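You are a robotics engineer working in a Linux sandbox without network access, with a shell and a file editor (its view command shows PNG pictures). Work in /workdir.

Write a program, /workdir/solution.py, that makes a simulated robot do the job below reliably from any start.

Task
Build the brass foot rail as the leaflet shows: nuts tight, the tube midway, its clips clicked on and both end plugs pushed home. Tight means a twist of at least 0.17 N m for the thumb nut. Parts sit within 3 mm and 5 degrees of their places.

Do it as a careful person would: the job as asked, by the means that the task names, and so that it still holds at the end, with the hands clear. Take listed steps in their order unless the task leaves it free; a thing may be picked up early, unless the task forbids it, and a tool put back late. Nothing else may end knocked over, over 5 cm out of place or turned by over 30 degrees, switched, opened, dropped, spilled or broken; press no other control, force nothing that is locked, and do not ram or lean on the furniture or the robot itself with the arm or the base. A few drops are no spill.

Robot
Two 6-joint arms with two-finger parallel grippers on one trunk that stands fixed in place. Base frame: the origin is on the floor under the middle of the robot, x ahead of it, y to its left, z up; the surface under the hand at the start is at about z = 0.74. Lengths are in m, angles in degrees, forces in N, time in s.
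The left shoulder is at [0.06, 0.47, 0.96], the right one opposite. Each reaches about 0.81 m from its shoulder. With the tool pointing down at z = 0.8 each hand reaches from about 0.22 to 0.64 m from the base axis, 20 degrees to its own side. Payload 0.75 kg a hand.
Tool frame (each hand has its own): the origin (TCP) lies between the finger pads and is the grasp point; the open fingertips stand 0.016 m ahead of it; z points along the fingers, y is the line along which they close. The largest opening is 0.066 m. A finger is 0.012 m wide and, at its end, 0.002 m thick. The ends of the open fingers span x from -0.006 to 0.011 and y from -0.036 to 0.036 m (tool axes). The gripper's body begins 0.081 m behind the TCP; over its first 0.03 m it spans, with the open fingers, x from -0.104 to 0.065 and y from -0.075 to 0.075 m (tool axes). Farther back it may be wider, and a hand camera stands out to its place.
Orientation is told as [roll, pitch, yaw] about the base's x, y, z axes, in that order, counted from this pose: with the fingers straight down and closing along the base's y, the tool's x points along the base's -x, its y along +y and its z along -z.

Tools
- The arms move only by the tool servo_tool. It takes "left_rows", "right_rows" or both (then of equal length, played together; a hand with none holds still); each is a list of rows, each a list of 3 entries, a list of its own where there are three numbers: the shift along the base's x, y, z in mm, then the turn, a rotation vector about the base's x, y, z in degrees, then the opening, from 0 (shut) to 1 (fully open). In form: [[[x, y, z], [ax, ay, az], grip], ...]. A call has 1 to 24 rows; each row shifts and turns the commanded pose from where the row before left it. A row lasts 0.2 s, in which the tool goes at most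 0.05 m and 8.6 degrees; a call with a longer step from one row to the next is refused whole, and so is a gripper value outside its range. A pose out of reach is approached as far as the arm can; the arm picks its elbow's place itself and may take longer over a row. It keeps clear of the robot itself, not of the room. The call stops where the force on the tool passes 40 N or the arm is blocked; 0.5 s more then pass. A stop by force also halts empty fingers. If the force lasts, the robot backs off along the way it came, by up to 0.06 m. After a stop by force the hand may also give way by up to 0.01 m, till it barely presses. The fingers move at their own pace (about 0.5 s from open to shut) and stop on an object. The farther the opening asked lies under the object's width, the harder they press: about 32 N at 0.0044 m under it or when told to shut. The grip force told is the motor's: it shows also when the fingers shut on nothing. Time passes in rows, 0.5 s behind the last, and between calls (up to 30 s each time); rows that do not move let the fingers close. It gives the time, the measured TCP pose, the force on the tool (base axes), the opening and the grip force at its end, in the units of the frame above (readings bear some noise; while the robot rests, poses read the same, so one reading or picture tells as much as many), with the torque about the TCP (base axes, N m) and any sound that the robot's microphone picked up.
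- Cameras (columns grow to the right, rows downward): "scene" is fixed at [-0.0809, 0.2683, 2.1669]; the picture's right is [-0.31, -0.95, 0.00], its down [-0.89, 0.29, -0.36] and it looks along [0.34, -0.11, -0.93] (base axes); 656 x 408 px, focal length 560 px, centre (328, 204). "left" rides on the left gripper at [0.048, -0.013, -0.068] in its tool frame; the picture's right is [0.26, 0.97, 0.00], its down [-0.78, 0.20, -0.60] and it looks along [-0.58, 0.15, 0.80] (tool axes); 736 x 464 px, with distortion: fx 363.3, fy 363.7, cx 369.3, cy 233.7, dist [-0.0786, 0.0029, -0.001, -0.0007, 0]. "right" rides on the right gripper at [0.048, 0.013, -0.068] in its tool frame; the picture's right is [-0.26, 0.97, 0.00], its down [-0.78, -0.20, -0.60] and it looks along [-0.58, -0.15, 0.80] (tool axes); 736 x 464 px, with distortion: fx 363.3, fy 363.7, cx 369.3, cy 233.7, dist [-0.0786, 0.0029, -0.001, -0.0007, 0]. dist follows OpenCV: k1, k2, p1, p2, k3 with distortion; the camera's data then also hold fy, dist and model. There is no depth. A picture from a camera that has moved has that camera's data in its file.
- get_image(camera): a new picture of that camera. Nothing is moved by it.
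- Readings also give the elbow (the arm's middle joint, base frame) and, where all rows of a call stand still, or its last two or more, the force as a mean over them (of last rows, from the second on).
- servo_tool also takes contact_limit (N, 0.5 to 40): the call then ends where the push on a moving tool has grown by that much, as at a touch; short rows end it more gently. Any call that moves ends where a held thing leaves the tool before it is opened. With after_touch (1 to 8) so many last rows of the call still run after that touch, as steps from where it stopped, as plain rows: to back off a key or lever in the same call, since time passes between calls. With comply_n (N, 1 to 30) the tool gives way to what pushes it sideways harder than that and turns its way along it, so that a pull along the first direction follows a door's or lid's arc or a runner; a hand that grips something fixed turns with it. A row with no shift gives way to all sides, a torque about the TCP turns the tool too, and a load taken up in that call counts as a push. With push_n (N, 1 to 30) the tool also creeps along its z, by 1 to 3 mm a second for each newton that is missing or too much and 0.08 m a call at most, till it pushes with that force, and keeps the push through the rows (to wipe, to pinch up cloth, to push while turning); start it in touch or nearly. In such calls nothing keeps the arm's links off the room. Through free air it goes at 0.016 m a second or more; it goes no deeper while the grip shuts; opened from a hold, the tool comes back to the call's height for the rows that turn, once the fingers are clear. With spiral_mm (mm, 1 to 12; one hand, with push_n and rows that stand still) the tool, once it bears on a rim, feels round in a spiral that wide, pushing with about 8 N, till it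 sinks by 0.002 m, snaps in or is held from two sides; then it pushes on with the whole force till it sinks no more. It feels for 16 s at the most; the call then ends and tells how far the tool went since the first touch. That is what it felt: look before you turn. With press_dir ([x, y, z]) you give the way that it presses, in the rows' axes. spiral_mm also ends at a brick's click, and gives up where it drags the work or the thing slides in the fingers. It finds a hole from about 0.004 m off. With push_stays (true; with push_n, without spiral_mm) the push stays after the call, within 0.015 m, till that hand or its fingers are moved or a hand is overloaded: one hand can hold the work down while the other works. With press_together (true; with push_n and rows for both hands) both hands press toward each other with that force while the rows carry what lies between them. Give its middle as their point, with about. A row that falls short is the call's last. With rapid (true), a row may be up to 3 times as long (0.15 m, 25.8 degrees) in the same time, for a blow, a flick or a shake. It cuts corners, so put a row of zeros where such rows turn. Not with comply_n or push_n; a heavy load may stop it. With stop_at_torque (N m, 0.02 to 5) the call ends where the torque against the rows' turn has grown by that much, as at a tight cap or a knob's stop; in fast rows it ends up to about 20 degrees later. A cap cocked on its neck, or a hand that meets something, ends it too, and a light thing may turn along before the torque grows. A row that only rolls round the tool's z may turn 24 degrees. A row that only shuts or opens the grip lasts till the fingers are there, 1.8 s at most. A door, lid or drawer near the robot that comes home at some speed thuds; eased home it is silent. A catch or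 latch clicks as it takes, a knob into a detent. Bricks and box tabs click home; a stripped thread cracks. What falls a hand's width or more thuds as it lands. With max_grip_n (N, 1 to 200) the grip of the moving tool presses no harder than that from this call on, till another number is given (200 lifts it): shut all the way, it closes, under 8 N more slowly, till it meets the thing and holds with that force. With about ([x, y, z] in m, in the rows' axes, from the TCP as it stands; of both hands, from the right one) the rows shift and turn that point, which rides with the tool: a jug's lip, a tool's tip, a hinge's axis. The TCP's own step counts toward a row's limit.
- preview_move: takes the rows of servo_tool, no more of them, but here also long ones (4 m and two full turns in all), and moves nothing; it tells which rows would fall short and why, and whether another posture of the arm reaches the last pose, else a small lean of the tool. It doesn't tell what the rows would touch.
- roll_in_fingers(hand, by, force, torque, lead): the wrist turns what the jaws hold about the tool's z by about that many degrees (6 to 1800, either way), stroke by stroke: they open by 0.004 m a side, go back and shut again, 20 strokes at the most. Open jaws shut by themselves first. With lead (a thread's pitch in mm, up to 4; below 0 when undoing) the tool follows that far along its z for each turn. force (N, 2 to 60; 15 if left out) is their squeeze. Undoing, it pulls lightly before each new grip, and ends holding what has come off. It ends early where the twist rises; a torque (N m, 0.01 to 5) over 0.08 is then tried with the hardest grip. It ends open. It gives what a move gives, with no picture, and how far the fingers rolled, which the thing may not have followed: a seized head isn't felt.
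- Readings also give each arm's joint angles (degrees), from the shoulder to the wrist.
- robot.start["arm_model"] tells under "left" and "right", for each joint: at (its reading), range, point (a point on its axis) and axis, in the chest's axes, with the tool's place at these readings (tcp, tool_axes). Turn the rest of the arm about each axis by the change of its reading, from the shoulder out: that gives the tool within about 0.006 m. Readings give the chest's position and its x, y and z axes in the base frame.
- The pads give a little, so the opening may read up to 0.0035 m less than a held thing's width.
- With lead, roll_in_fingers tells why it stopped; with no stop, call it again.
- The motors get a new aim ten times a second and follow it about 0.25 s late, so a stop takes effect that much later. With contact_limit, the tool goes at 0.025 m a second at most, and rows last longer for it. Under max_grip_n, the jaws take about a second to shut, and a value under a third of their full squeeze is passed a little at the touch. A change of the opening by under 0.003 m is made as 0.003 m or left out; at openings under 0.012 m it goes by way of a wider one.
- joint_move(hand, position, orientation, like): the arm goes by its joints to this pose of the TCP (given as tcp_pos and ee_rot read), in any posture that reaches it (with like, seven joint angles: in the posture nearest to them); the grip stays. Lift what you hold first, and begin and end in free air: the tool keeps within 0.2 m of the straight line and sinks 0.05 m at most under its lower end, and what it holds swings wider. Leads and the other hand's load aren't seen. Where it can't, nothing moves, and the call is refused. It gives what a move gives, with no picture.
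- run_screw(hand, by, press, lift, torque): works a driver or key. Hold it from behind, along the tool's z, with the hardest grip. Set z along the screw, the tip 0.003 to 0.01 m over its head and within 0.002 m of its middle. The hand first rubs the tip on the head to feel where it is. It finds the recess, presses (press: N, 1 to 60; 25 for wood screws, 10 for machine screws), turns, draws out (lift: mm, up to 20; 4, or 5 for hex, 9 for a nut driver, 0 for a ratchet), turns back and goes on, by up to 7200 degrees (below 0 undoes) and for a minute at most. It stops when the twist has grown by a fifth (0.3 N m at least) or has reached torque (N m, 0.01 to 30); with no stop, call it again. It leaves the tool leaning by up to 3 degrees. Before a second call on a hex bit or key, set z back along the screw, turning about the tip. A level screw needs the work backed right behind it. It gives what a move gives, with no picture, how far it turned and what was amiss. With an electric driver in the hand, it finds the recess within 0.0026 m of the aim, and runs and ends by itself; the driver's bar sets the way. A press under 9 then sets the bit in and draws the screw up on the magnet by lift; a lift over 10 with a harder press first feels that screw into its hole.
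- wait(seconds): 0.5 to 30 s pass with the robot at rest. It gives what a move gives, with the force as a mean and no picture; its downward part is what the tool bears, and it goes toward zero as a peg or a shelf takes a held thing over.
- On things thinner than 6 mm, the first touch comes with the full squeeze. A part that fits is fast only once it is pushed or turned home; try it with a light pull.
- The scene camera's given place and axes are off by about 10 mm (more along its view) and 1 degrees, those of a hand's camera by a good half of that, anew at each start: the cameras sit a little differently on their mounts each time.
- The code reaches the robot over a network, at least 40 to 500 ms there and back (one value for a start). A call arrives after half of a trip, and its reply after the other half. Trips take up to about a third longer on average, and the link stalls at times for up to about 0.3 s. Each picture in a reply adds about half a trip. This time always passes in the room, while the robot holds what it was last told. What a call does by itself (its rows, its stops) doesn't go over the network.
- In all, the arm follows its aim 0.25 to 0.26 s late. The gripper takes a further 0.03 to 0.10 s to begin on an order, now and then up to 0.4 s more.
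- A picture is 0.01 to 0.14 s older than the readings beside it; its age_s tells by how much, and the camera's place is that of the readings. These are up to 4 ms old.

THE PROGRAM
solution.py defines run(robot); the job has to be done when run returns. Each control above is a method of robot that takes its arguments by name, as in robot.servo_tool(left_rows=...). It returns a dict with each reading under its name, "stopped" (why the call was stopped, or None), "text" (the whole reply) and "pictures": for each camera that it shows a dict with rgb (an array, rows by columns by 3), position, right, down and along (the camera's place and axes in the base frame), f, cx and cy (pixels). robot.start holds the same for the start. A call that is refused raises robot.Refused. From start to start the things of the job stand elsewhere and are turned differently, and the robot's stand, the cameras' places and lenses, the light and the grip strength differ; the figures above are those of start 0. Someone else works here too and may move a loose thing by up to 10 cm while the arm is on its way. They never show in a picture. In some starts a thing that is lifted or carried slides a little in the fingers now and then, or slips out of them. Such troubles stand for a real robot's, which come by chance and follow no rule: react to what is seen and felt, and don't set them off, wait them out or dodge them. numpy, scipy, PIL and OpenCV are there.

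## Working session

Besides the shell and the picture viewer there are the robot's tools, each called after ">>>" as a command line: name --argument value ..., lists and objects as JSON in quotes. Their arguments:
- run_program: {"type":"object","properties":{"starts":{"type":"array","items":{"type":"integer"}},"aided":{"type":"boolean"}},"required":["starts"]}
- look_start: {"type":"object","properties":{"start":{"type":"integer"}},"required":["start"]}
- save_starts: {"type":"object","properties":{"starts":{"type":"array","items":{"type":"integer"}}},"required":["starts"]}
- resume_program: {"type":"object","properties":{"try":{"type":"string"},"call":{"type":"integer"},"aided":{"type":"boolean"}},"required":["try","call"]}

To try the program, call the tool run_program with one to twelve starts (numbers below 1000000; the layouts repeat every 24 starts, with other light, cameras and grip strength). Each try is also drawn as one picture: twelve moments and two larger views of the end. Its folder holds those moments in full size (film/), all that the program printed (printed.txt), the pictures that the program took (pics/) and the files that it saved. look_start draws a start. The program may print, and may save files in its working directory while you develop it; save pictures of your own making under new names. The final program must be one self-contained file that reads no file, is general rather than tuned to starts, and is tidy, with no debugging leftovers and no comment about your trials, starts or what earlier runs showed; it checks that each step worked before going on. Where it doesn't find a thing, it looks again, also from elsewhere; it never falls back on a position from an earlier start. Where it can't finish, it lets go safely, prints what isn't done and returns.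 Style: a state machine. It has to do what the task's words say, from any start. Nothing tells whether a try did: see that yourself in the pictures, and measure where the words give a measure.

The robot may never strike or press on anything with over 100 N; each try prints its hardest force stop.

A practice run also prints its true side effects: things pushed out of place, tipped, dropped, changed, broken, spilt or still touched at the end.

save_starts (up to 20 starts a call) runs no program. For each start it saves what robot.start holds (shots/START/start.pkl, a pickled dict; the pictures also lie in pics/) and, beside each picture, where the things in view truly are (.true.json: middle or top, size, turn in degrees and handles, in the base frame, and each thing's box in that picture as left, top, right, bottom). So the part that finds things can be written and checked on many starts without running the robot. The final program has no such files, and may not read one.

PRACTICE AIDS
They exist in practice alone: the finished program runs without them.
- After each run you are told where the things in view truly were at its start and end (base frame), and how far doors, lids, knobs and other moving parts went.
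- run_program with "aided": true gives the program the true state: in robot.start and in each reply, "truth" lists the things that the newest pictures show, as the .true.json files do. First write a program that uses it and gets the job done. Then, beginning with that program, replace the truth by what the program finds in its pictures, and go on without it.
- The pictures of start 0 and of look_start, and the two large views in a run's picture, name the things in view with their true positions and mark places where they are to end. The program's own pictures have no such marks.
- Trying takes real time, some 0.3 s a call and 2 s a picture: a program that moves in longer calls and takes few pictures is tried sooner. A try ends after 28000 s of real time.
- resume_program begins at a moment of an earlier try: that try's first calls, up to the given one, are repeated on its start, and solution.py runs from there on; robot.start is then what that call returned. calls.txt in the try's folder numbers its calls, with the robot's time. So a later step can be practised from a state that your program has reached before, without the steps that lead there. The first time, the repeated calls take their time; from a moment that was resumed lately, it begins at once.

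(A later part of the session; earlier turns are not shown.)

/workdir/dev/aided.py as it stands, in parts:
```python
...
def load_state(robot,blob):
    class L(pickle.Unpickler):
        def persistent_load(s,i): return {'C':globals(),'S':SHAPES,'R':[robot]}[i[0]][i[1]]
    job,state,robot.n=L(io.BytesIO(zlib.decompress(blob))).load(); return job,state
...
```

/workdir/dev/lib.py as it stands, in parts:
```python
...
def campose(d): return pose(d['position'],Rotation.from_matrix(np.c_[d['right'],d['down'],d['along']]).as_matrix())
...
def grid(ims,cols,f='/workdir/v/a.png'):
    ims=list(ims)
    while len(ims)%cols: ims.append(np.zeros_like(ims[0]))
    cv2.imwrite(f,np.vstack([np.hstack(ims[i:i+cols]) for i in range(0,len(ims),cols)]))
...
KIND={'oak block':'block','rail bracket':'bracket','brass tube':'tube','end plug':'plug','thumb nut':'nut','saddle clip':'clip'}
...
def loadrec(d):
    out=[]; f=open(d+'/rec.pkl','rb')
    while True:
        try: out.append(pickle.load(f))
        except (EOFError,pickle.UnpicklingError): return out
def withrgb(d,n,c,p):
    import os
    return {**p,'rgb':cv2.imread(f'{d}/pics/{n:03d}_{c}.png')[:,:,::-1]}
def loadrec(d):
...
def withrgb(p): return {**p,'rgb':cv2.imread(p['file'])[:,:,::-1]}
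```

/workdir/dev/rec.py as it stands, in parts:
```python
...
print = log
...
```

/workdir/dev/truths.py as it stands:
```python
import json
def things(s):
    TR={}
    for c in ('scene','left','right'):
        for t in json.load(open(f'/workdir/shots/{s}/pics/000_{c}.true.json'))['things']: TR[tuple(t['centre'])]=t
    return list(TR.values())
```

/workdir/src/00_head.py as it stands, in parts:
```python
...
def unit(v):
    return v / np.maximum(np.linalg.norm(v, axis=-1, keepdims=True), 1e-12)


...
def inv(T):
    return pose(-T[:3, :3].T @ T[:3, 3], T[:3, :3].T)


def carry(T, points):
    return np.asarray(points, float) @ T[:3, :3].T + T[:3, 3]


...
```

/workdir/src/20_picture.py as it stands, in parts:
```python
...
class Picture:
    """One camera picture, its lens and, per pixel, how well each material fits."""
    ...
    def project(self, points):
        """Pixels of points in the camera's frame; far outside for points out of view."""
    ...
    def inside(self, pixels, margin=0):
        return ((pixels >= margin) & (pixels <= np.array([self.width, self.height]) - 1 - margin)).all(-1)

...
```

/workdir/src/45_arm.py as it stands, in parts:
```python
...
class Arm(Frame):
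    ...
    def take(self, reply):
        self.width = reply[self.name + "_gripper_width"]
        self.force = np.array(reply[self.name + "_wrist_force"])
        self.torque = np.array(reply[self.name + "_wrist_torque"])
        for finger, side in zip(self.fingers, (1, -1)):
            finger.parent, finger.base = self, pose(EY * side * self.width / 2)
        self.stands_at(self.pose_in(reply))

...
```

```bash
cd /workdir && cat src/80_tube.py src/90_job.py dev/aided.py dev/rec.py dev/build.py dev/pic.py
```

```text
# ---------------------------------------------------------------- the tube, its clips and its plugs

def tube_holds(rig, tube, seat):
    """For each arm, the best hold near its end of the tube, both where it lies and on its seat."""
    room, holds = rig.room(tube), {}
    for arm in rig.arms:
        best = np.inf, None
        for x, roll, lean in itertools.product((188, 200, 172), range(0, 51, 10), (0, 10, 20, 30, 40)):
            hold = Hold((arm.side * x, 0, 0), -arm.side * EY, 38, -lean, (roll / 45) ** 2 + abs(x - 188) / 15, -4)
            hold.tool = pose(EZ * TUBE_RADIUS, turn(-EX * roll * DEG)) @ hold.tool
            poses = [T @ hold.tool for T in (tube.T, seat)]
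            cost = hold.cost + sum(strain(arm, T) + strain(arm, shifted(T, EZ * 0.035)) + 0.3 * strain(arm, backed(T, 0.055)) for T in poses)
            if cost < best[0]:
                cost += crowding(room, poses + [backed(T, 0.025) for T in poses], hold.opening)
                best = min(best, (cost, hold), key=lambda option: option[0])
        if best[1] is None:
            raise Trouble("a hand can't get at the tube")
        holds[arm] = best[1]
        log('  tube hold', arm.name, round(best[0], 1), best[1].lean, best[1].tool[:3, 3] / MM, best[1].tool[:3, 2])
    return holds


def grasp_tube(rig, tube, seat):
    if tube.T[:3, 0] @ seat[:3, 0] < 0:
        tube.base = tube.base @ pose(R=turn(EZ * np.pi))
    holds = tube_holds(rig, tube, seat)

    def poses(back):
        return {arm: backed(tube.T @ hold.tool, back) for arm, hold in holds.items()}

    rig.travel(poses(0.055), Arm.OPENING - 0.008)
    tube.loosen([3, 3, 0.5, 0, 0, 0.5])
    before = tube.T
    shares = [observe(rig, rig.picture(arm)).get(tube, 0) for arm in rig.arms]
    log('  tube seen', shares, gap(before, tube.T) / U)
    if min(shares) < 0.25:
        if tube in rig.parts:
            rig.forget(tube)
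        raise Trouble("the tube is not where it was")
    if norm(gap(before, tube.T)[:3]) > 0.01:
        raise Trouble("the tube lies otherwise than thought")
    rig.glide_all(poses(0.03))
    rig.settle(poses(0.03), (1.5, 1.5, 2.5), tries=3)
    rig.glide_all(poses(0))
    rig.settle(poses(0), (1, 1, 1.2), tries=3)
    rig.set_grip(0, *rig.arms)
    log('  width', [arm.width for arm in rig.arms], [gap(T, arm.T) / U for arm, T in poses(0).items()])
    if any(abs(arm.width + 0.0015 - 2 * TUBE_RADIUS) > 0.005 for arm in rig.arms):
        rig.set_grip(holds[rig.left].opening, *rig.arms)
        raise Trouble("the fingers missed the tube")
    for arm, hold in holds.items():
        hold.tool = inv(tube.T) @ arm.T
        arm.held, arm.hold, arm.weight = tube, hold, WEIGHT["tube"] / 2


def move_tube(rig, way, push=None, speed=0.4):
    """Carries the tube in both hands through some poses."""
    tube, pushes = rig.left.held, None if push is None else dict.fromkeys(rig.arms, push)
    way = [between(A, B, share) for A, B in zip([tube.T] + way, way)
           for share in np.linspace(0, 1, 2 + int(norm(gap(A, B)[3:]) / 0.1))[1:]]
    try:
        rig.play(rig.lines({arm: [T @ arm.hold.tool for T in way] for arm in rig.arms}, pushes=pushes, rest=2), speed)
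    finally:
        if tube in rig.parts:
            misses = [arm.p - (way[-1] @ arm.hold.tool)[:3, 3] for arm in rig.arms]
            tube.put(shifted(way[-1], np.mean(misses, 0)), [2, 2, 2, 0.3, 0.3, 0.3])


def lay_tube(rig, place):
    tube = rig.loose("tube")[0]
    grasp_tube(rig, tube, place.at())
    over = place.at(0.036)
    move_tube(rig, [shifted(tube.T, EZ * (over[2, 3] - tube.p[2])), over])
    for out in (0.024, 0.01):
        tube.loosen([2, 3, 2, 0.3, 0, 0.3])
        shares = [rig.measure(rig.picture(arm), [tube] + rig.fitted_near(arm.p)) for arm in rig.arms]
        log('  tube over', [[(p.kind, round(s, 2)) for p, s in share.items()] for share in shares], gap(place.at(), tube.T) / U)
        for arm in rig.arms:
            arm.hold.tool = inv(tube.T) @ arm.T
        move_tube(rig, [place.at(out)])
        if norm(place.miss(tube)[0][:2]) < 2.5 * MM:
            break
    for arm in rig.arms:
        arm.weight = 0.0
    move_tube(rig, [place.at()], -EZ, 0.2)
    log('  tube down', gap(place.at(), tube.T) / U)
    place.part, rig.left.held, rig.right.held = tube, None, None
    tube.put(place.home, [2, 0.5, 0.5, 0, 0.1, 0.1], rig.board)
    rig.set_grip(rig.left.hold.opening, *rig.arms)
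    rig.glide_all({arm: backed(arm.T, 0.055) for arm in rig.arms}, rest=2)
    check_tube(rig, place)


def check_tube(rig, place):
    """Measures the tube in its saddles by both cameras; gives how far it lies off midway."""
    tube = place.part
    tube.loosen([4, 0.3, 0.5, 0, 0.1, 0.1])
    shares = [rig.measure(rig.picture(arm), rig.fitted_near(arm.p, 0.15))[tube] for arm in rig.arms]
    miss, angle = place.miss(tube)
    log('  check tube', shares, miss / MM, angle / DEG, truth_near(rig, 'tube', tube.p))
    if max(shares) < 0.25 or norm(miss[1:]) > 3 * MM or abs(miss[0]) > 0.03:
        place.part, place.finished = None, False
        rig.forget(tube)
        raise Trouble("the tube is not in its saddles")
    return miss[0]


def snap_clip(rig, place):
    """Presses a clip down by the shut fingertips till it clicks."""
    clip, room = place.part, rig.room(place.part)
    stances = list(itertools.product(range(-30, 31, 10), range(9, 50, 3), (0, 180)))
    hooks = {arm: best_hook(arm, room, carry(place.at(MM), EZ * CLIP_TOP), stances, 0) for arm in rig.arms}
    arm = min(hooks, key=lambda arm: hooks[arm][0])
    if hooks[arm][1] is None:
        raise Trouble("no hand can press the clip")
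    relation = inv(place.at()) @ hooks[arm][1]
    park(rig, rig.other(arm))
    rig.travel({arm: backed(hooks[arm][1], 0.05)}, 0)
    out = check_place(rig, rig.picture(arm), place, place.short + 2.5 * MM)
    T, rig.heard = place.at() @ relation, []
    rig.glide(arm, shifted(T, EZ * (out + 0.005)))
    rig.settle({arm: shifted(T, EZ * (out + 0.005))}, (1, 1, 2), FINGERTIP.mean(0), tries=4)
    for force in (2, 8, 12, 16, 20, 24, 28):
        stopped = rig.glide(arm, T, push=-EZ * force, speed=0.25, rest=2, may_stop=True)
        log('  press', hooks[arm][2], force, gap(T, arm.T) / U, arm.force, 'offset', norm(gap(arm.linkage.forward(arm.command), arm.linkage.forward(arm.q))[:3]))
        if stopped or rig.heard or norm(gap(T, arm.T)[:3]) > 0.012:
            break
    rig.glide(arm, shifted(T, EZ * 0.01), push=0 * EZ)
    rig.glide(arm, backed(arm.T, 0.045), push=0 * EZ)
    rig.anchor(arm)
    check_place(rig, rig.picture(arm), place, place.short + 2.5 * MM)
    if not any("snap" in sound or "click" in sound for sound in rig.heard):
        raise Trouble("the clip did not click")


def plug_pushers(rig, plugs):
    """For each arm, its plug's place and the pose, in that place's frame, of the shut fingertips on the plug's cap."""
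    room, pushers = rig.room(plugs[0].base, *[place.part for place in plugs]), {}
    for arm, place in zip((rig.right, rig.left), plugs):
        holds = [Hold((0, 0, PLUG_HEIGHT / MM), EY, 0, lean, abs(lean) / 20, 8.3) for lean in (0, 8, -8, 16, -16, 24, -24)]
        options = [(best_reach(arm, room, "plug", place.at(), hold, place.axis * 0.02, MM), hold.cost) for hold in holds]
        (_, T), _ = min(options, key=lambda option: option[0][0] + option[1])
        if T is None:
            raise Trouble("a hand can't get at its end plug")
        pushers[arm] = place, inv(place.at()) @ T
    return pushers


def press_plugs(rig, tube_place, plugs):
    """Presses both plugs home against each other, then slides the tube midway between the fingertips."""
    pushers = plug_pushers(rig, plugs)

    def poses(out=0.0):
        return {arm: place.at(out) @ relation for arm, (place, relation) in pushers.items()}

    def pushes(force):
        return {arm: -place.axis * force for arm, (place, _) in pushers.items()}

    def off_midway():
        return np.mean([arm.p - T[:3, 3] for arm, T in poses().items()], 0) @ along + tube_place.miss(tube_place.part)[0][0]

    along = rig.board.T[:3, 0]
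    rig.travel(poses(0.045), 0)
    tube_place.part.loosen([2, 0, 0, 0, 0, 0])
    out = max([check_place(rig, rig.picture(arm), place, SPIGOT) for arm, (place, _) in pushers.items()])
    rig.glide_all(poses(max(out, 0) + 0.005))
    rig.settle(poses(max(out, 0) + 0.005), (1, 2, 1), FINGERTIP.mean(0), tries=4)
    goals = {arm: shifted(T, -along * tube_place.miss(tube_place.part)[0][0]) for arm, T in poses().items()}
    for force in (3, 8, 13, 18, 24):
        commands = {arm: arm.command_for(arm.q, 0, push) for arm, push in pushes(force).items()}
        if max(norm(gap(arm.linkage.forward(q), arm.linkage.forward(arm.q))[:3]) for arm, q in commands.items()) > 0.05:
            break
        stopped = rig.glide_all(goals, pushes=pushes(force), speed=0.25, rest=2, may_stop=True)
        log('  press', force, [gap(T, arm.T)[:3] / MM for arm, T in goals.items()], [arm.force for arm in goals])
        if stopped or max(norm(np.cross(arm.p - T[:3, 3], along)) for arm, T in goals.items()) > 0.01:
            break
    extra = 0.0
    for _ in range(7):
        rig.glide_all({arm: shifted(T, along * extra) for arm, T in goals.items()}, pushes=pushes(4), speed=0.2, rest=2)
        log('  shift', extra / MM, off_midway() / MM)
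        if abs(off_midway()) < 0.6 * MM:
            break
        extra = np.clip(extra - off_midway(), -0.02, 0.02)
    tube_place.part.base = shifted(tube_place.part.base, EX * (off_midway() - tube_place.miss(tube_place.part)[0][0]))
    rig.glide_all(poses(0.03), pushes=pushes(0), speed=0.3)
    for arm, (place, _) in pushers.items():
        place.part.put(inv(place.base.T) @ place.at(), [1, 0.3, 0.3, 0.3, 0.3, 0.3], place.base)
        arm.adrift = True


def view_ends(rig, place):
    """Points both cameras down at the tube's ends."""
    ends = {arm: carry(place.at(), (arm.side * (TUBE_HALF - 0.03), 0, TUBE_RADIUS)) for arm in rig.arms}
    views = {arm: view_of(rig, arm, x, y, 0.19, 0, z) for arm, (x, y, z) in ends.items()}
    rig.travel({arm: view_of(rig, arm, *ends[arm][:2], 0.3) if T is None else T for arm, T in views.items()}, Arm.OPENING)


# ---------------------------------------------------------------- the job

class Job:
    """The state machine: each state is a method that gives the name of the next one."""

    def __init__(self, robot):
        self.rig, self.places, self.place = Rig(robot), [], None
        self.clearings, self.setbacks = 0, 0

    def places_of(self, kind):
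        return [place for place in self.places if place.kind == kind]

    def find_board(self):
        rig = self.rig
        calibrate_cameras(rig)
        for _ in range(3):
            found = find_from_above(rig, [kind for kind in ("board", "tube", "leaflet")
                                          if not any(body.kind == kind for body in rig.parts + rig.obstacles)])
            if rig.board is not None and "tube" not in missing(rig) and rig.obstacles:
                break
            park(rig, *rig.arms)
        if rig.board is None:
            raise Trouble("the board can't be seen")
        survey(rig)
        for tube in rig.loose("tube"):
            rig.obstacles.append(Part(rig.model, "tube rests"))
            rig.obstacles[-1].put(flat_pose(*tube.p[:2], TABLE_Z, yaw_of(tube.T)), [0] * 6)
        self.places = lay_out(rig)
        return "find_parts"

    def find_parts(self):
        search(self.rig)
        return "clear"

    def clear(self):
        move = plan_clearing(self.rig, self.places) if self.clearings < 16 else None
        if move is None:
            return "choose"
        self.clearings += 1
        log('clearing', type(move).__name__, move.part.kind, move.part.p, move.arm.name, round(move.cost, 1))
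        if isinstance(move, Drag):
            draw_nearer(self.rig, move)
            return "find_parts"
        grasp(self.rig, move)
        put_down(self.rig, move.arm, move.rest)
        return "clear"

    def choose(self):
        for place in self.places:
            self.place = place
            if place.part is None:
                return "lay" if place.kind == "tube" else "fetch"
            if not place.finished and place.kind in ("nut", "clip"):
                return "fasten"
        return "leave" if all(place.finished for place in self.places_of("plug")) else "press"

    def fetch(self):
        rig, place = self.rig, self.place
        leg = plan_leg(rig, place)
        if leg is None:
            raise Trouble(f"no {place.kind} can be picked up")
        log('leg', place.kind, leg.part.p, leg.arm.name, leg.hold.lean, round(leg.hold.width * 1e3), round(leg.cost, 1), None if leg.rest is None else leg.rest[:3, 3])
        grasp(rig, leg)
        if leg.rest is None:
            return "insert"
        put_down(rig, leg.arm, leg.rest)
        return "fetch"

    def insert(self):
        fit(self.rig, next(arm for arm in self.rig.arms if arm.held), self.place)
        self.place.finished = self.place.kind in ("block", "bracket")
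        return "choose"

    def fasten(self):
        (tighten if self.place.kind == "nut" else snap_clip)(self.rig, self.place)
        self.place.finished = True
        return "choose"

    def lay(self):
        rig = self.rig
        if not rig.loose("tube"):
            park(rig, *rig.arms)
            if not find_from_above(rig, ["tube"]):
                raise Trouble("the tube can't be seen")
        lay_tube(rig, self.place)
        return "choose"

    def press(self):
        press_plugs(self.rig, self.places_of("tube")[0], self.places_of("plug"))
        return "inspect"

    def inspect(self):
        rig, tube, plugs = self.rig, self.places_of("tube")[0], self.places_of("plug")
        view_ends(rig, tube)
        off = check_tube(rig, tube)
        seams = [check_place(rig, rig.picture(arm), place, SPIGOT) for arm, place in zip((rig.right, rig.left), plugs)]
        tube.finished = abs(off) < 1.5 * MM
        for place in plugs:
            place.finished = tube.finished and max(seams) < 1.5 * MM
        if not plugs[0].finished:
            raise Trouble("the tube is not midway, or a plug is not home")
        return "choose"

    def recover(self):
        rig = self.rig
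        for arm in rig.arms:
            free_hand(rig, arm)
        return "find_parts" if self.places else "find_board"

    def leave(self):
        for arm in self.rig.arms:
            free_hand(self.rig, arm)
        park(self.rig, *self.rig.arms)
        return None

    def step(self, state):
        try:
            return getattr(self, state)()
        except (Trouble, self.rig.robot.Refused) as trouble:
            print(f"{state}: {trouble}")
            self.setbacks += 1
            return "recover" if self.setbacks < 8 else "leave" if self.setbacks < 11 else None

    def report(self):
        left = [place.kind for place in self.places if not place.finished] if self.places else list(KIT)
        print("not done: " + ", ".join(left) if left else "the foot rail is built")


def free_hand(rig, arm):
    """Draws a hand back from whatever it is at, and sets down what it holds."""
    if arm.held is not None:
        rig.glide(arm, shifted(arm.T, EZ * 0.02), push=0 * EZ)
        put_aside(rig, arm)
    elif rig.room().finger_gap(arm.T, arm.width) < 0.015:
        rig.glide(arm, backed(arm.T, 0.05), push=0 * EZ)


def run(robot):
    job, state = Job(robot), "find_board"
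    while state:
        state = job.step(state)
    job.report()


import time, pickle, zlib, base64, io
U = np.repeat([MM, DEG], 3)
KIND={'oak block':'block','rail bracket':'bracket','brass tube':'tube','end plug':'plug','thumb nut':'nut','saddle clip':'clip'}
def truth_near(rig,kind,p,r=.03):
    return [(t['centre'],t['yaw'],t.get('tilt'),t['foot_top_z']) for t in (rig.robot.truth or ()) if KIND.get(t['name'])==kind and np.hypot(t['centre'][0]-p[0],t['centre'][1]-p[1])<r]
class _P(pickle.Pickler):
    def persistent_id(s,o):
        if isinstance(o,type) and o.__name__ in ('Job','Rig','Arm','Frame','Part','Model','Place','Hold','Linkage','Lag'): return ('C',o.__name__)
        if isinstance(o,Shape): return ('S',[k for k,v in SHAPES.items() if v is o][0])
        if isinstance(o,Rec): return ('R',0)
def save_state(job,state):
    rig=job.rig; rig.reply={k:v for k,v in rig.reply.items() if k not in ('pictures','truth')}
    b=io.BytesIO(); _P(b).dump((job,state,rig.robot.n)); open(f'state_{rig.robot.n}.pkl','wb').write(zlib.compress(b.getvalue()))
def load_state(robot,blob):
    class L(pickle.Unpickler):
        def persistent_load(s,i): return {'C':globals(),'S':SHAPES,'R':[robot]}[i[0]][i[1]]
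    job,state,robot.n=L(io.BytesIO(zlib.decompress(blob))).load(); return job,state
def drive(job,state,until=lambda job,state:False):
    while state and not until(job,state):
        if state!='choose':
            save_state(job,state); log(f'== {state} {job.place.kind+str(job.places.index(job.place)) if job.place else ""} call {job.rig.robot.n} clock {job.rig.reply["clock"]:.0f} cpu {time.process_time():.0f} n {len(job.rig.model.x)}')
        state=job.step(state)
    if state: save_state(job,state); log('== end at',state,'call',job.rig.robot.n)
    return state
def begin(robot):
    return load_state(robot,base64.b85decode(STATE)) if 'STATE' in globals() else (Job(robot),'find_board')
def run(robot):
    job,state=begin(robot); drive(job,state); job.report()


# ---- dev recorder
import pickle as _pk, time as _time, traceback as _tb
_logf = open('log.txt', 'w')
def log(*a):
    with np.printoptions(suppress=True, linewidth=220, precision=2):
        _logf.write(' '.join(str(x) for x in a) + '\n'); _logf.flush()
print = log
class Rec:
    def __init__(s, robot):
        s._r = robot; s.start = robot.start; s.Refused = robot.Refused; s._f = open('rec.pkl', 'wb'); s.n = 0; s.truth = None
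        s._put('start', {}, robot.start)
    def _put(s, n, a, r):
        r = dict(r); s.truth = r.get('truth', s.truth)
        if 'pictures' in r: r['pictures'] = {c: {k: v for k, v in p.items() if k != 'rgb'} for c, p in r['pictures'].items()}
        _pk.dump((n, a, r), s._f); s._f.flush()
    def __getattr__(s, n):
        def f(**a):
            s.n += 1
            try: r = getattr(s._r, n)(**a)
            except s.Refused as e:
                log('REFUSED', n, e); s._put(n, a, {'refused': str(e)}); raise
            s._put(n, a, r); return r
        return f
    def note(s, **a): _pk.dump(('note', a, {}), s._f)
_run = run
def run(robot):
    try: _run(Rec(robot))
    except Exception:
        log(_tb.format_exc()); raise
# build.py final | build.py [state=runs/.../state_x.pkl] [exp.py ...]
import sys,glob,base64
parts=[open(f).read() for f in sorted(glob.glob('/workdir/src/*.py'))]
if sys.argv[1:]!=['final']:
    parts.append(open('/workdir/dev/aided.py').read())
    for a in sys.argv[1:]:
        if a.startswith('state='): parts.append('STATE=%r\n'%base64.b85encode(open(a[6:],'rb').read()))
        else: parts.append(open(a).read())
    parts.append(open('/workdir/dev/rec.py').read())
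open('/workdir/solution.py','w').write(''.join(parts))
# pic.py rundir call [call...]: pictures taken at or just before those calls
exec(open('/workdir/dev/lib.py').read())
d=sys.argv[1]; R=[e for e in loadrec(d) if e[0]!='note']; ims=[]; sc=float([a for a in sys.argv if a[0]=='x'][0][1:]) if any(a[0]=='x' for a in sys.argv) else .7
import re
m=re.search(r'call (\d+)',open(d+'/log.txt').read()); off=int(m.group(1))
for c in [int(a) for a in sys.argv[2:] if a[0]!='x']:
    k=max(i for i,e in enumerate(R) if i+off<=c and e[0]=='get_image'); cam,p=list(R[k][2]['pictures'].items())[0]
    im=cv2.resize(cv2.rotate(cv2.imread(p['file']),cv2.ROTATE_180),(int(736*sc),int(464*sc)),interpolation=cv2.INTER_AREA); cv2.putText(im,f'{k+off} {cam}',(5,15),0,.5,(0,0,255)); ims.append(im)
grid(ims,min(len(ims),int(1600/736/sc)))
```

```bash
cd /workdir && cat dev/lib.py && ls runs/029_start9 | head -30 && grep -n "==" runs/029_start9/log.txt | head -40
```

```text
import glob,pickle,sys,time
for _f in sorted(glob.glob('/workdir/src/*.py')): exec(compile(open(_f).read(),_f,'exec'))
np.set_printoptions(suppress=True,linewidth=200,precision=2)
def campose(d): return pose(d['position'],Rotation.from_matrix(np.c_[d['right'],d['down'],d['along']]).as_matrix())
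def draw(pic,outlines,sc=2,crop=None,rot=True):
    im=cv2.resize(pic.rgb[:,:,::-1].astype(np.uint8),None,fx=sc,fy=sc,interpolation=cv2.INTER_CUBIC)
    P=[]
    for o in outlines:
        if o.picture is not pic: continue
        px=o.now(); P.append(px)
        tr=getattr(o,'trust',o.weight)/o.weight
        for p,t in zip(px,tr):
            c=(0,255,0) if t>.5 else (0,0,255)
            cv2.circle(im,tuple(np.round(((p+.5)*sc-.5)*16).astype(int)),int(16*(.6 if sc<3 else 1)),c,-1,cv2.LINE_AA,4)
    if crop and P:
        P=np.vstack(P); c=((P.min(0)+P.max(0))/2*sc).astype(int)
        x=int(np.clip(c[0]-crop[0]//2,0,im.shape[1]-crop[0])); y=int(np.clip(c[1]-crop[1]//2,0,im.shape[0]-crop[1]))
        im=im[y:y+crop[1],x:x+crop[0]]
    return cv2.rotate(im,cv2.ROTATE_180) if rot else im
def grid(ims,cols,f='/workdir/v/a.png'):
    ims=list(ims)
    while len(ims)%cols: ims.append(np.zeros_like(ims[0]))
    cv2.imwrite(f,np.vstack([np.hstack(ims[i:i+cols]) for i in range(0,len(ims),cols)]))
def colours(pic):
    g=np.stack(np.meshgrid(np.arange(4,pic.width,12),np.arange(4,pic.height,12)),-1).reshape(-1,2)
    T=pic.camera.T; d,s,_=cast([],T[:3,3],pic.rays(g)@T[:3,:3].T); pic.sort_colours(g[s==TABLE])
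KIND={'oak block':'block','rail bracket':'bracket','brass tube':'tube','end plug':'plug','thumb nut':'nut','saddle clip':'clip'}
def truepose(t):
    k=KIND[t['name']]
    return flat_pose(t['centre'][0],t['centre'][1],t['foot_top_z'][0],t['yaw']*DEG+(np.pi/2 if k=='tube' else 0))

def toolpose(r,h): return pose(r[h+'_tcp_pos'],Rotation.from_euler('xyz',r[h+'_ee_rot'],degrees=True).as_matrix()@TOOL_DOWN)
def loadrec(d):
    out=[]; f=open(d+'/rec.pkl','rb')
    while True:
        try: out.append(pickle.load(f))
        except (EOFError,pickle.UnpicklingError): return out
def withrgb(d,n,c,p):
    import os
    return {**p,'rgb':cv2.imread(f'{d}/pics/{n:03d}_{c}.png')[:,:,::-1]}
def loadrec(d):
    import os
    out=[]; f=open(d+'/rec.pkl','rb'); files={c:sorted(glob.glob(f'{d}/pics/*_{c}.png'),key=lambda s:int(os.path.basename(s).split('_')[0])) for c in ('left','right','scene')}; k={c:0 for c in files}
    while True:
        try: e=pickle.load(f)
        except (EOFError,pickle.UnpicklingError): return out
        for c,p in e[2].get('pictures',{}).items():
            p['file']=files[c][k[c]] if k[c]<len(files[c]) else None; k[c]+=1
        out.append(e)
def withrgb(p): return {**p,'rgb':cv2.imread(p['file'])[:,:,::-1]}
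calls.txt
film
film.png
log.txt
pics
printed.txt
rec.pkl
solution.py
state_0.pkl
state_102.pkl
state_113.pkl
state_127.pkl
state_135.pkl
state_156.pkl
state_166.pkl
state_169.pkl
state_172.pkl
state_175.pkl
state_178.pkl
state_181.pkl
state_184.pkl
state_187.pkl
state_190.pkl
state_193.pkl
state_24.pkl
state_70.pkl
state_80.pkl
1:== find_board  call 0 clock 0 cpu 1 n 56
25:== find_parts  call 24 clock 33 cpu 10 n 152
47:== clear  call 70 clock 97 cpu 22 n 158
48:== fetch block0 call 70 clock 97 cpu 26 n 158
54:== insert block0 call 80 clock 118 cpu 28 n 158
68:== fetch block1 call 102 clock 148 cpu 30 n 158
74:== insert block1 call 113 clock 168 cpu 32 n 158
83:== fetch bracket2 call 127 clock 186 cpu 33 n 158
90:== insert bracket2 call 135 clock 199 cpu 34 n 158
104:== fetch bracket3 call 156 clock 226 cpu 36 n 158
114:== recover bracket3 call 166 clock 244 cpu 38 n 158
118:== recover bracket3 call 169 clock 252 cpu 38 n 158
122:== recover bracket3 call 172 clock 255 cpu 39 n 158
126:== recover bracket3 call 175 clock 258 cpu 39 n 158
130:== recover bracket3 call 178 clock 262 cpu 40 n 158
134:== recover bracket3 call 181 clock 265 cpu 40 n 158
138:== recover bracket3 call 184 clock 268 cpu 41 n 158
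142:== leave bracket3 call 187 clock 272 cpu 42 n 158
146:== leave bracket3 call 190 clock 275 cpu 42 n 158
150:== leave bracket3 call 193 clock 279 cpu 43 n 158
```

View /workdir/start0/pics/000_scene.png

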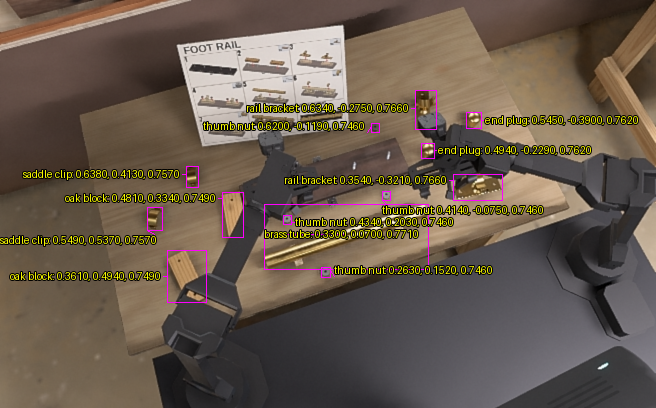

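```bash
cd /workdir && cat dev/pics.py dev/replay.py; cat > dev/t36.py <<'E'
exec(open('/workdir/dev/lib.py').read())
d='runs/029_start9'
R=[e for e in loadrec(d) if e[0]!='note']
ims=[]
for i,e in enumerate(R):
    for c,p in e[2].get('pictures',{}).items():
        if e[0]!='get_image' or c=='scene': continue
        T=campose(p)
        class C: pass
        pic=Picture(withrgb(p),None)
        pts=np.array([[.19,y,.83] for y in np.linspace(-.5,.5,41)])
        px=pic.project(carry(inv(T),pts)); n=pic.inside(px,10).sum()
        if n>3: print(i,c,n,T[:3,3],T[:3,2])
E
python3 dev/t36.py
```

```text
exec(open('/workdir/dev/lib.py').read())
class Still:
    """replays the pictures of a run: for rig,arm,picture in frames(dir)"""
    def __init__(s,d): s.R=[e for e in loadrec(d) if e[0]!='note']; st=dict(s.R[0][2]); s.start=st; s.next=None
    def get_image(s,camera): return {'pictures':{camera:withrgb(s.next)}}
def frames(d,want=lambda k,c:True):
    rb=Still(d); rig=Rig(rb); k=0; rig.truth={}
    for n,a,r in rb.R:
        for t in r.get('truth',()): rig.truth[tuple(t['centre'])]=t
    for n,a,r in rb.R[1:]:
        if n=='get_image':
            c=a['camera']; rb.next=r['pictures'][c]; arm=None if c=='scene' else getattr(rig,c)
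            if want(k,c): yield rig,k,arm,rig.picture(arm)
            k+=1
        elif 'refused' not in r: rig.take(r)
# replay.py RUNDIR [exp.py ...]: runs the current src + experiment on the recorded replies; MEAS list gets (call, picture, outlines, found)
import sys,os,glob,pickle
os.makedirs('/tmp/rp',exist_ok=True)
exec(open('/workdir/dev/lib.py').read())
def log(*a):
    if VERB: print(*a)
VERB=True
class End(Exception): pass
class Replay:
    class Refused(Exception): pass
    def __init__(s,d):
        s.R=[e for e in loadrec(d) if e[0]!='note']; s.n=0; s.i=0; s.truth=None; s.start=s.fix(s.R[0][2])
    def fix(s,r):
        r=dict(r); s.truth=r.get('truth',s.truth)
        if 'pictures' in r: r['pictures']={c:withrgb(p) if p['file'] else p for c,p in r['pictures'].items()}
        return r
    def __getattr__(s,n):
        def f(**a):
            s.n+=1; s.i+=1
            if s.i>=len(s.R) or s.R[s.i][0]!=n: raise End(f'{s.i} {n}')
            if 'refused' in s.R[s.i][2]: raise s.Refused(s.R[s.i][2]['refused'])
            return s.fix(s.R[s.i][2])
        return f
    def note(s,**a): pass
MEAS=[]
def replay(d,files,hook=None,state=None):
    g=globals()
    exec(open('/workdir/dev/aided.py').read(),g)
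    if state:
        import zlib,base64; g['STATE']=base64.b85encode(zlib.compress(open(state,'rb').read()))
    for f in files: exec(compile(open(f).read(),f,'exec'),g)
    g['save_state']=lambda rig,name:None
    rb=Replay(os.path.abspath(d)); old=Rig.measure
    def measure(self,picture,bodies,*a,**k):
        if hook: hook(self,rb,picture,bodies,'before')
        f=old(self,picture,bodies,*a,**k)
        if hook: hook(self,rb,picture,bodies,f)
        return f
    Rig.measure=measure
    try: run(rb)
    except (End,Trouble) as e: print('end',repr(e))
    Rig.measure=old
17 left 16 [0.24 0.18 1.1 ] [ 0.17 -0.19 -0.97]
18 right 16 [ 0.23 -0.14  1.09] [ 0.16  0.23 -0.96]
35 left 9 [0.31 0.31 1.03] [ 0.18 -0.17 -0.97]
36 right 6 [ 0.31 -0.29  1.02] [ 0.23  0.23 -0.95]
41 left 13 [0.31 0.13 1.02] [ 0.08 -0.39 -0.92]
45 right 15 [ 0.3  -0.12  1.02] [ 0.11  0.47 -0.88]
166 right 22 [ 0.26 -0.    0.9 ] [-0.55  0.58 -0.6 ]
169 right 6 [ 0.14 -0.01  0.88] [ 0.72 -0.13 -0.68]
172 right 6 [ 0.14 -0.01  0.87] [ 0.72 -0.14 -0.68]
175 right 6 [ 0.14 -0.01  0.87] [ 0.72 -0.14 -0.68]
178 right 6 [ 0.14 -0.01  0.87] [ 0.72 -0.13 -0.68]
181 right 6 [ 0.14 -0.01  0.87] [ 0.72 -0.13 -0.68]
184 right 6 [ 0.14 -0.01  0.87] [ 0.72 -0.14 -0.68]
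187 right 6 [ 0.14 -0.01  0.87] [ 0.72 -0.13 -0.68]
190 right 6 [ 0.14 -0.01  0.87] [ 0.72 -0.14 -0.68]
193 right 6 [ 0.14 -0.01  0.87] [ 0.72 -0.14 -0.68]
196 right 6 [ 0.14 -0.01  0.87] [ 0.72 -0.13 -0.68]
```

```bash
cd /workdir && cat > dev/t36.py <<'E'
exec(open('/workdir/dev/lib.py').read())
d='runs/029_start9'
R=[e for e in loadrec(d) if e[0]!='note']
ims=[]
for i in (17,41,166,169):
    e=R[i]; c,p=list(e[2]['pictures'].items())[0]
    T=campose(p); pic=Picture(withrgb(p),None)
    im=pic.rgb[:,:,::-1].astype(np.uint8).copy(); im=np.clip(255*(im/255.)**.6,0,255).astype(np.uint8)
    for x,z,col in ((.15,.83,(0,0,255)),(.17,.83,(0,255,0)),(.19,.83,(255,0,0)),(.17,.74,(0,255,255))):
        pts=np.array([[x,y,z] for y in np.linspace(-.6,.6,121)]); l=carry(inv(T),pts); px=pic.project(l)
        for q in px[pic.inside(px)&(l[:,2]>.02)]: cv2.circle(im,tuple(q.astype(int)),1,col,-1)
    ims.append(cv2.rotate(im,cv2.ROTATE_180))
grid(ims,2)
E
python3 dev/t36.py
```

```text
(no output)
```

View /workdir/v/a.png

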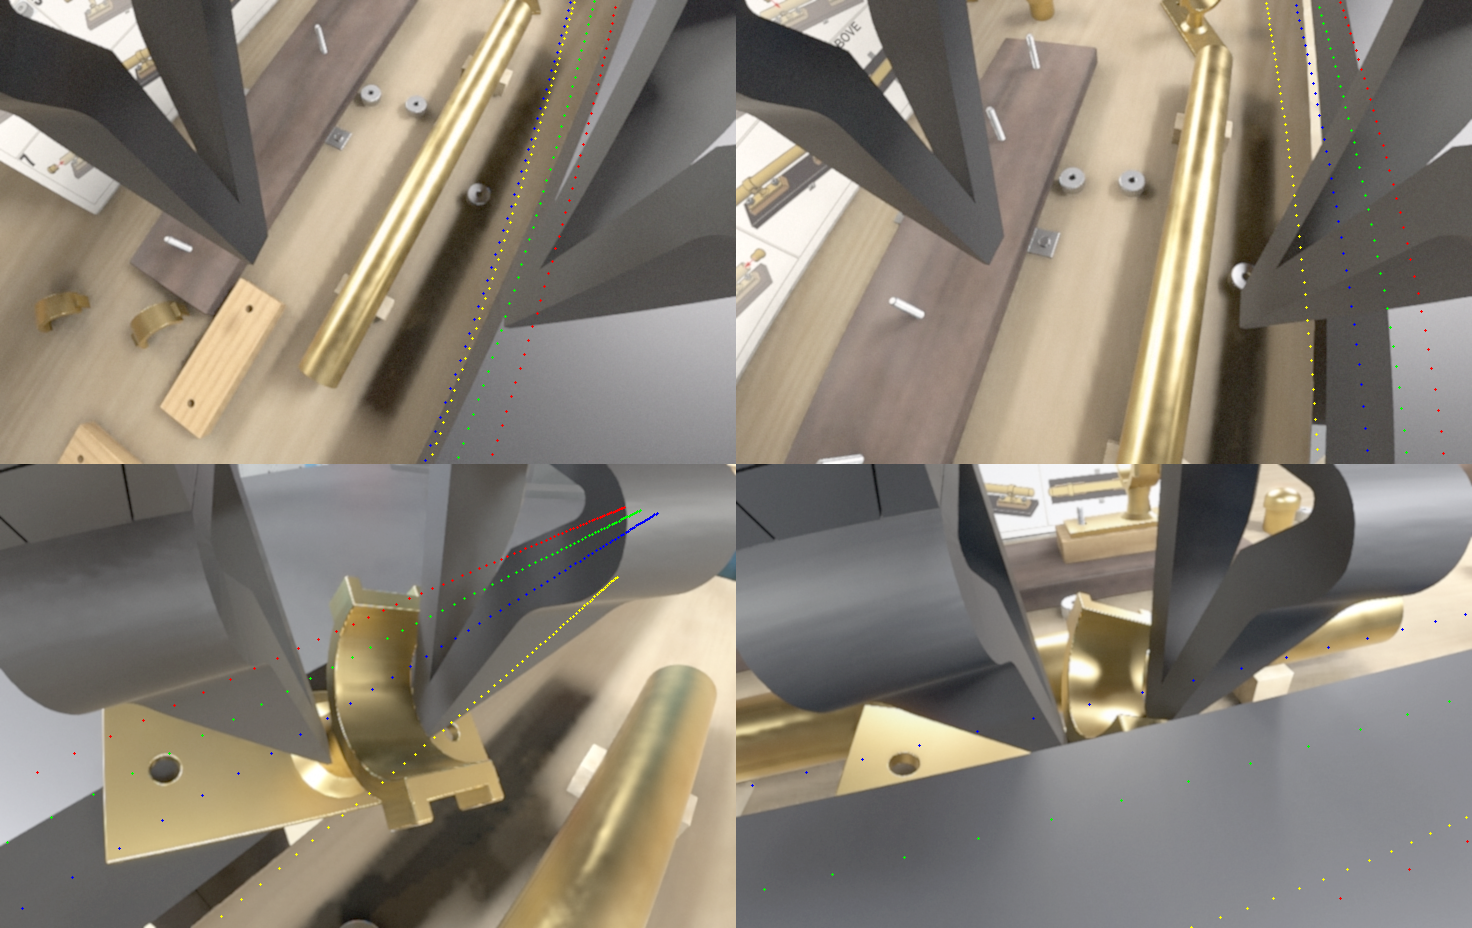

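```bash
cd /workdir && cat > dev/st.py <<'E'
exec(open('/workdir/dev/lib.py').read())
exec(open('/workdir/dev/aided.py').read())
def log(*a): print(*a)
class Rec:
    truth=None
    class Refused(Exception): pass
def state(f): return load_state(Rec(),open(f,'rb').read())
E
cat > dev/t36.py <<'E'
exec(open('/workdir/dev/st.py').read())
d='runs/029_start9'
R=[e for e in loadrec(d) if e[0]!='note']
job,_=state(d+'/state_166.pkl'); rig=job.rig
A=[];b=[]
for i,pxs in ((17,[(503,320),(447,463)]),(41,[(652,310),(659,463)]),(166,[(0,381),(104,326)]),(169,[(0,349),(735,184)])):
    e=R[i]; c,p=list(e[2]['pictures'].items())[0]; arm=getattr(rig,c); arm.take(e[2]); T=arm.camera.T
    pic=Picture(withrgb(p),None)
    rays=pic.rays([(735-u,463-v) for u,v in pxs])@T[:3,:3].T
    for r in rays:
        n=unit(np.array([-r[2],r[0]])); A.append(n); b.append(n@T[[0,2],3])
A=np.array(A);b=np.array(b); x=np.linalg.lstsq(A,b,rcond=None)[0]; print(x*1e3,(A@x-b)*1e3)
print(rig.board.p*1e3, [ (p.kind,p.p*1e3) for p in rig.parts if p.kind in('tube','nut')])
E
python3 dev/t36.py; python3 - <<'E'
import pickle
B=pickle.load(open('/workdir/dev/boards.pkl','rb')); print(type(B), list(B.items())[:2] if hasattr(B,'items') else B[:2])
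E
cat dev/t30.py dev/fake.py
```

```text
<class 'dict'> [(0, array([[ 0.18199666, -0.98329915,  0.        ,  1.07877035],
       [ 0.98329915,  0.18199666,  0.        , -0.01058088],
       [ 0.        ,  0.        ,  1.        ,  0.74      ],
       [ 0.        ,  0.        ,  0.        ,  1.        ]])), (1, array([[ 2.10410826e-04, -9.99999978e-01,  0.00000000e+00,
         5.10741269e-01],
       [ 9.99999978e-01,  2.10410826e-04,  0.00000000e+00,
        -1.26171769e-01],
       [ 0.00000000e+00,  0.00000000e+00,  1.00000000e+00,
         7.40000000e-01],
       [ 0.00000000e+00,  0.00000000e+00,  0.00000000e+00,
         1.00000000e+00]]))]
exec(open('/workdir/dev/fake.py').read())
for s in map(int,sys.argv[1:]):
    rig=fake_rig(s); out=f'{s:2d} ({rig.board.p[0]:.2f},{rig.board.p[1]:+.2f})'; t0=time.time(); places=lay_out(rig)
    for i in range(8):
        m=plan_clearing(rig,places)
        if m is None: break
        if isinstance(m,Drag): out+=f' [DRAG {m.part.kind} {((m.end[:2,3]-m.part.p[:2])*1e3).round()} {m.cost:.1f}]'; m.part.put(m.end,[0]*6)
        else: out+=f' [MOVE {m.part.kind} {m.hold.lean}/{m.cost-3:.1f}]'; m.part.put(m.rest,[0]*6)
    for place in places:
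        if place.kind=='tube': part=rig.loose('tube')[0]
        else:
            out+=' '+place.kind[:2]+':'
            for i in range(4):
                leg=plan_leg(rig,place)
                if leg is None: out+='NONE'; part=(rig.loose(place.kind)+[None])[0]; break
                out+=f'{leg.arm.name[0]}{leg.hold.lean}/{leg.cost:.0f}'; part=leg.part
                if leg.rest is None: break
                out+='>'; part.put(leg.rest,[0]*6)
        if part: part.put(place.home,[0]*6,rig.board); place.part=part
    print(out,f't{time.time()-t0:.0f}',flush=True)
# a kinematic stand-in (no pictures) for the planner
exec(open('/workdir/dev/lib.py').read()); exec(open('/workdir/dev/truths.py').read()); U=np.repeat([MM,DEG],3)
log=print
def fake_rig(s,leaf=None):
    class R: pass
    r=R(); r.start=pickle.load(open(f'/workdir/shots/{s}/start.pkl','rb')); rig=Rig(r)
    for t in things(s):
        if t['name'] in KIND:
            p=Part(rig.model,KIND[t['name']]); p.put(truepose(t),[0]*6); rig.parts.append(p)
    tube=[p for p in rig.parts if p.kind=='tube'][0]; tube.put(flat_pose(*tube.p,np.pi/2),[0]*6)
    rig.board=b=Part(rig.model,'board'); b.put(flat_pose(tube.p[0]+.18,tube.p[1],TABLE_Z,np.pi/2),[0]*6); rig.parts.append(b)
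    p=Part(rig.model,'tube rests'); p.put(flat_pose(*tube.p[:2],TABLE_Z,np.pi/2),[0]*6); rig.obstacles.append(p)
    for t in things(s):
        if t['name']=='leaflet':
            p=Part(rig.model,'leaflet'); p.put(flat_pose(*t['centre'][:2],TABLE_Z,t['yaw']*DEG+np.pi),[0]*6); rig.obstacles.append(p)
    return rigTraceback (most recent call last):
  File "/workdir/dev/t36.py", line 7, in <module>
    e=R[i]; c,p=list(e[2]['pictures'].items())[0]; arm=getattr(rig,c); arm.take(e[2]); T=arm.camera.T
                                                                       ~~~~~~~~^^^^^^
  File "/workdir/src/45_arm.py", line 69, in take
    self.width = reply[self.name + "_gripper_width"]
                 ~~~~~^^^^^^^^^^^^^^^^^^^^^^^^^^^^^^
KeyError: 'left_gripper_width'
```

```bash
cd /workdir && sed -i 's/arm.take(e\[2\])/arm.take(next(x[2] for x in R[i::-1] if x[0]=="servo_tool"))/' dev/t36.py && python3 dev/t36.py; cat dev/truths.py; python3 - <<'E'
exec(open('/workdir/dev/lib.py').read()); exec(open('/workdir/dev/truths.py').read())
for s in range(24):
    T=things(s); tube=[t for t in T if t['name']=='brass tube']
    print(s, np.round(tube[0]['centre'][:2],3) if tube else None, sorted([(round(t['centre'][0],3),round(t['centre'][1],3),t['name'][-4:]) for t in T if t['name'] in KIND and t['name']!='brass tube'])[:3], len([t for t in T if t['name'] in KIND]))
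E
```

```text
[177.52 834.94] [-1.53  3.25 -0.65 -1.52  0.99 -0.32 -1.1   0.66]
[461.53   9.96 740.43] [('tube', array([281.27,  12.8 , 751.3 ])), ('nut', array([333.42, -59.76, 739.93])), ('nut', array([386.62, -51.92, 739.92])), ('nut', array([ 523.13, -355.52,  740.02]))]
import json
def things(s):
    TR={}
    for c in ('scene','left','right'):
        for t in json.load(open(f'/workdir/shots/{s}/pics/000_{c}.true.json'))['things']: TR[tuple(t['centre'])]=t
    return list(TR.values())
0 [0.33 0.07] [(0.263, 0.152, ' nut'), (0.354, -0.321, 'cket'), (0.361, 0.494, 'lock')] 13
1 [ 0.33 -0.13] [(0.272, -0.131, ' nut'), (0.303, 0.236, 'lock'), (0.385, -0.436, 'cket')] 13
2 [0.33 0.07] [(0.266, 0.194, ' nut'), (0.275, -0.018, ' nut'), (0.326, 0.455, 'lock')] 13
3 [0.33 0.07] [(0.271, 0.058, ' nut'), (0.271, 0.227, ' nut'), (0.307, -0.296, 'cket')] 13
4 [0.38 0.02] [(0.32, -0.108, ' nut'), (0.326, -0.321, 'cket'), (0.329, 0.141, ' nut')] 13
5 [0.33 0.07] [(0.313, 0.477, 'lock'), (0.356, 0.375, ' nut'), (0.375, -0.257, 'cket')] 13
6 [0.38 0.02] [(0.33, 0.158, ' nut'), (0.354, -0.374, 'cket'), (0.41, 0.335, 'lock')] 13
7 [ 0.38 -0.08] [(0.317, -0.307, ' nut'), (0.344, 0.322, 'lock'), (0.358, -0.424, 'cket')] 13
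8 [0.33 0.07] [(0.305, -0.349, 'cket'), (0.31, -0.182, ' nut'), (0.356, -0.182, ' nut')] 13
9 [0.28 0.02] [(0.229, 0.016, ' nut'), (0.306, -0.294, 'cket'), (0.315, -0.42, 'plug')] 13
10 [ 0.43 -0.03] [(0.392, -0.36, 'cket'), (0.407, 0.362, 'lock'), (0.496, -0.199, ' nut')] 13
11 [0.33 0.12] [(0.28, 0.248, ' nut'), (0.341, -0.193, 'cket'), (0.379, 0.116, ' nut')] 13
12 [ 0.33 -0.13] [(0.254, -0.005, ' nut'), (0.265, -0.195, ' nut'), (0.274, 0.05, ' nut')] 13
13 [0.38 0.07] [(0.287, -0.16, 'cket'), (0.313, 0.314, 'clip'), (0.314, 0.055, ' nut')] 13
14 [0.33 0.07] [(0.235, 0.242, ' nut'), (0.297, -0.23, 'cket'), (0.331, 0.322, ' nut')] 13
15 [0.38 0.07] [(0.319, -0.337, 'cket'), (0.359, 0.445, 'lock'), (0.451, 0.03, ' nut')] 13
16 [0.33 0.07] [(0.284, 0.066, ' nut'), (0.308, -0.236, 'cket'), (0.378, 0.384, 'lock')] 13
17 [0.33 0.07] [(0.318, -0.221, 'cket'), (0.333, 0.488, 'lock'), (0.379, 0.239, ' nut')] 13
18 [ 0.33 -0.13] [(0.264, 0.029, ' nut'), (0.305, -0.512, 'cket'), (0.338, 0.222, 'lock')] 13
19 [ 0.43 -0.03] [(0.378, 0.131, ' nut'), (0.389, 0.366, 'lock'), (0.414, -0.427, 'cket')] 13
20 [0.33 0.07] [(0.294, -0.368, 'cket'), (0.338, 0.373, 'lock'), (0.4, 0.551, 'lock')] 13
21 [0.33 0.07] [(0.275, 0.074, ' nut'), (0.308, -0.304, 'cket'), (0.341, 0.434, 'lock')] 13
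22 [0.33 0.07] [(0.258, 0.187, ' nut'), (0.273, 0.304, ' nut'), (0.364, 0.398, 'lock')] 13
23 [0.33 0.07] [(0.273, 0.299, ' nut'), (0.277, 0.018, ' nut'), (0.331, -0.26, 'cket')] 13
```

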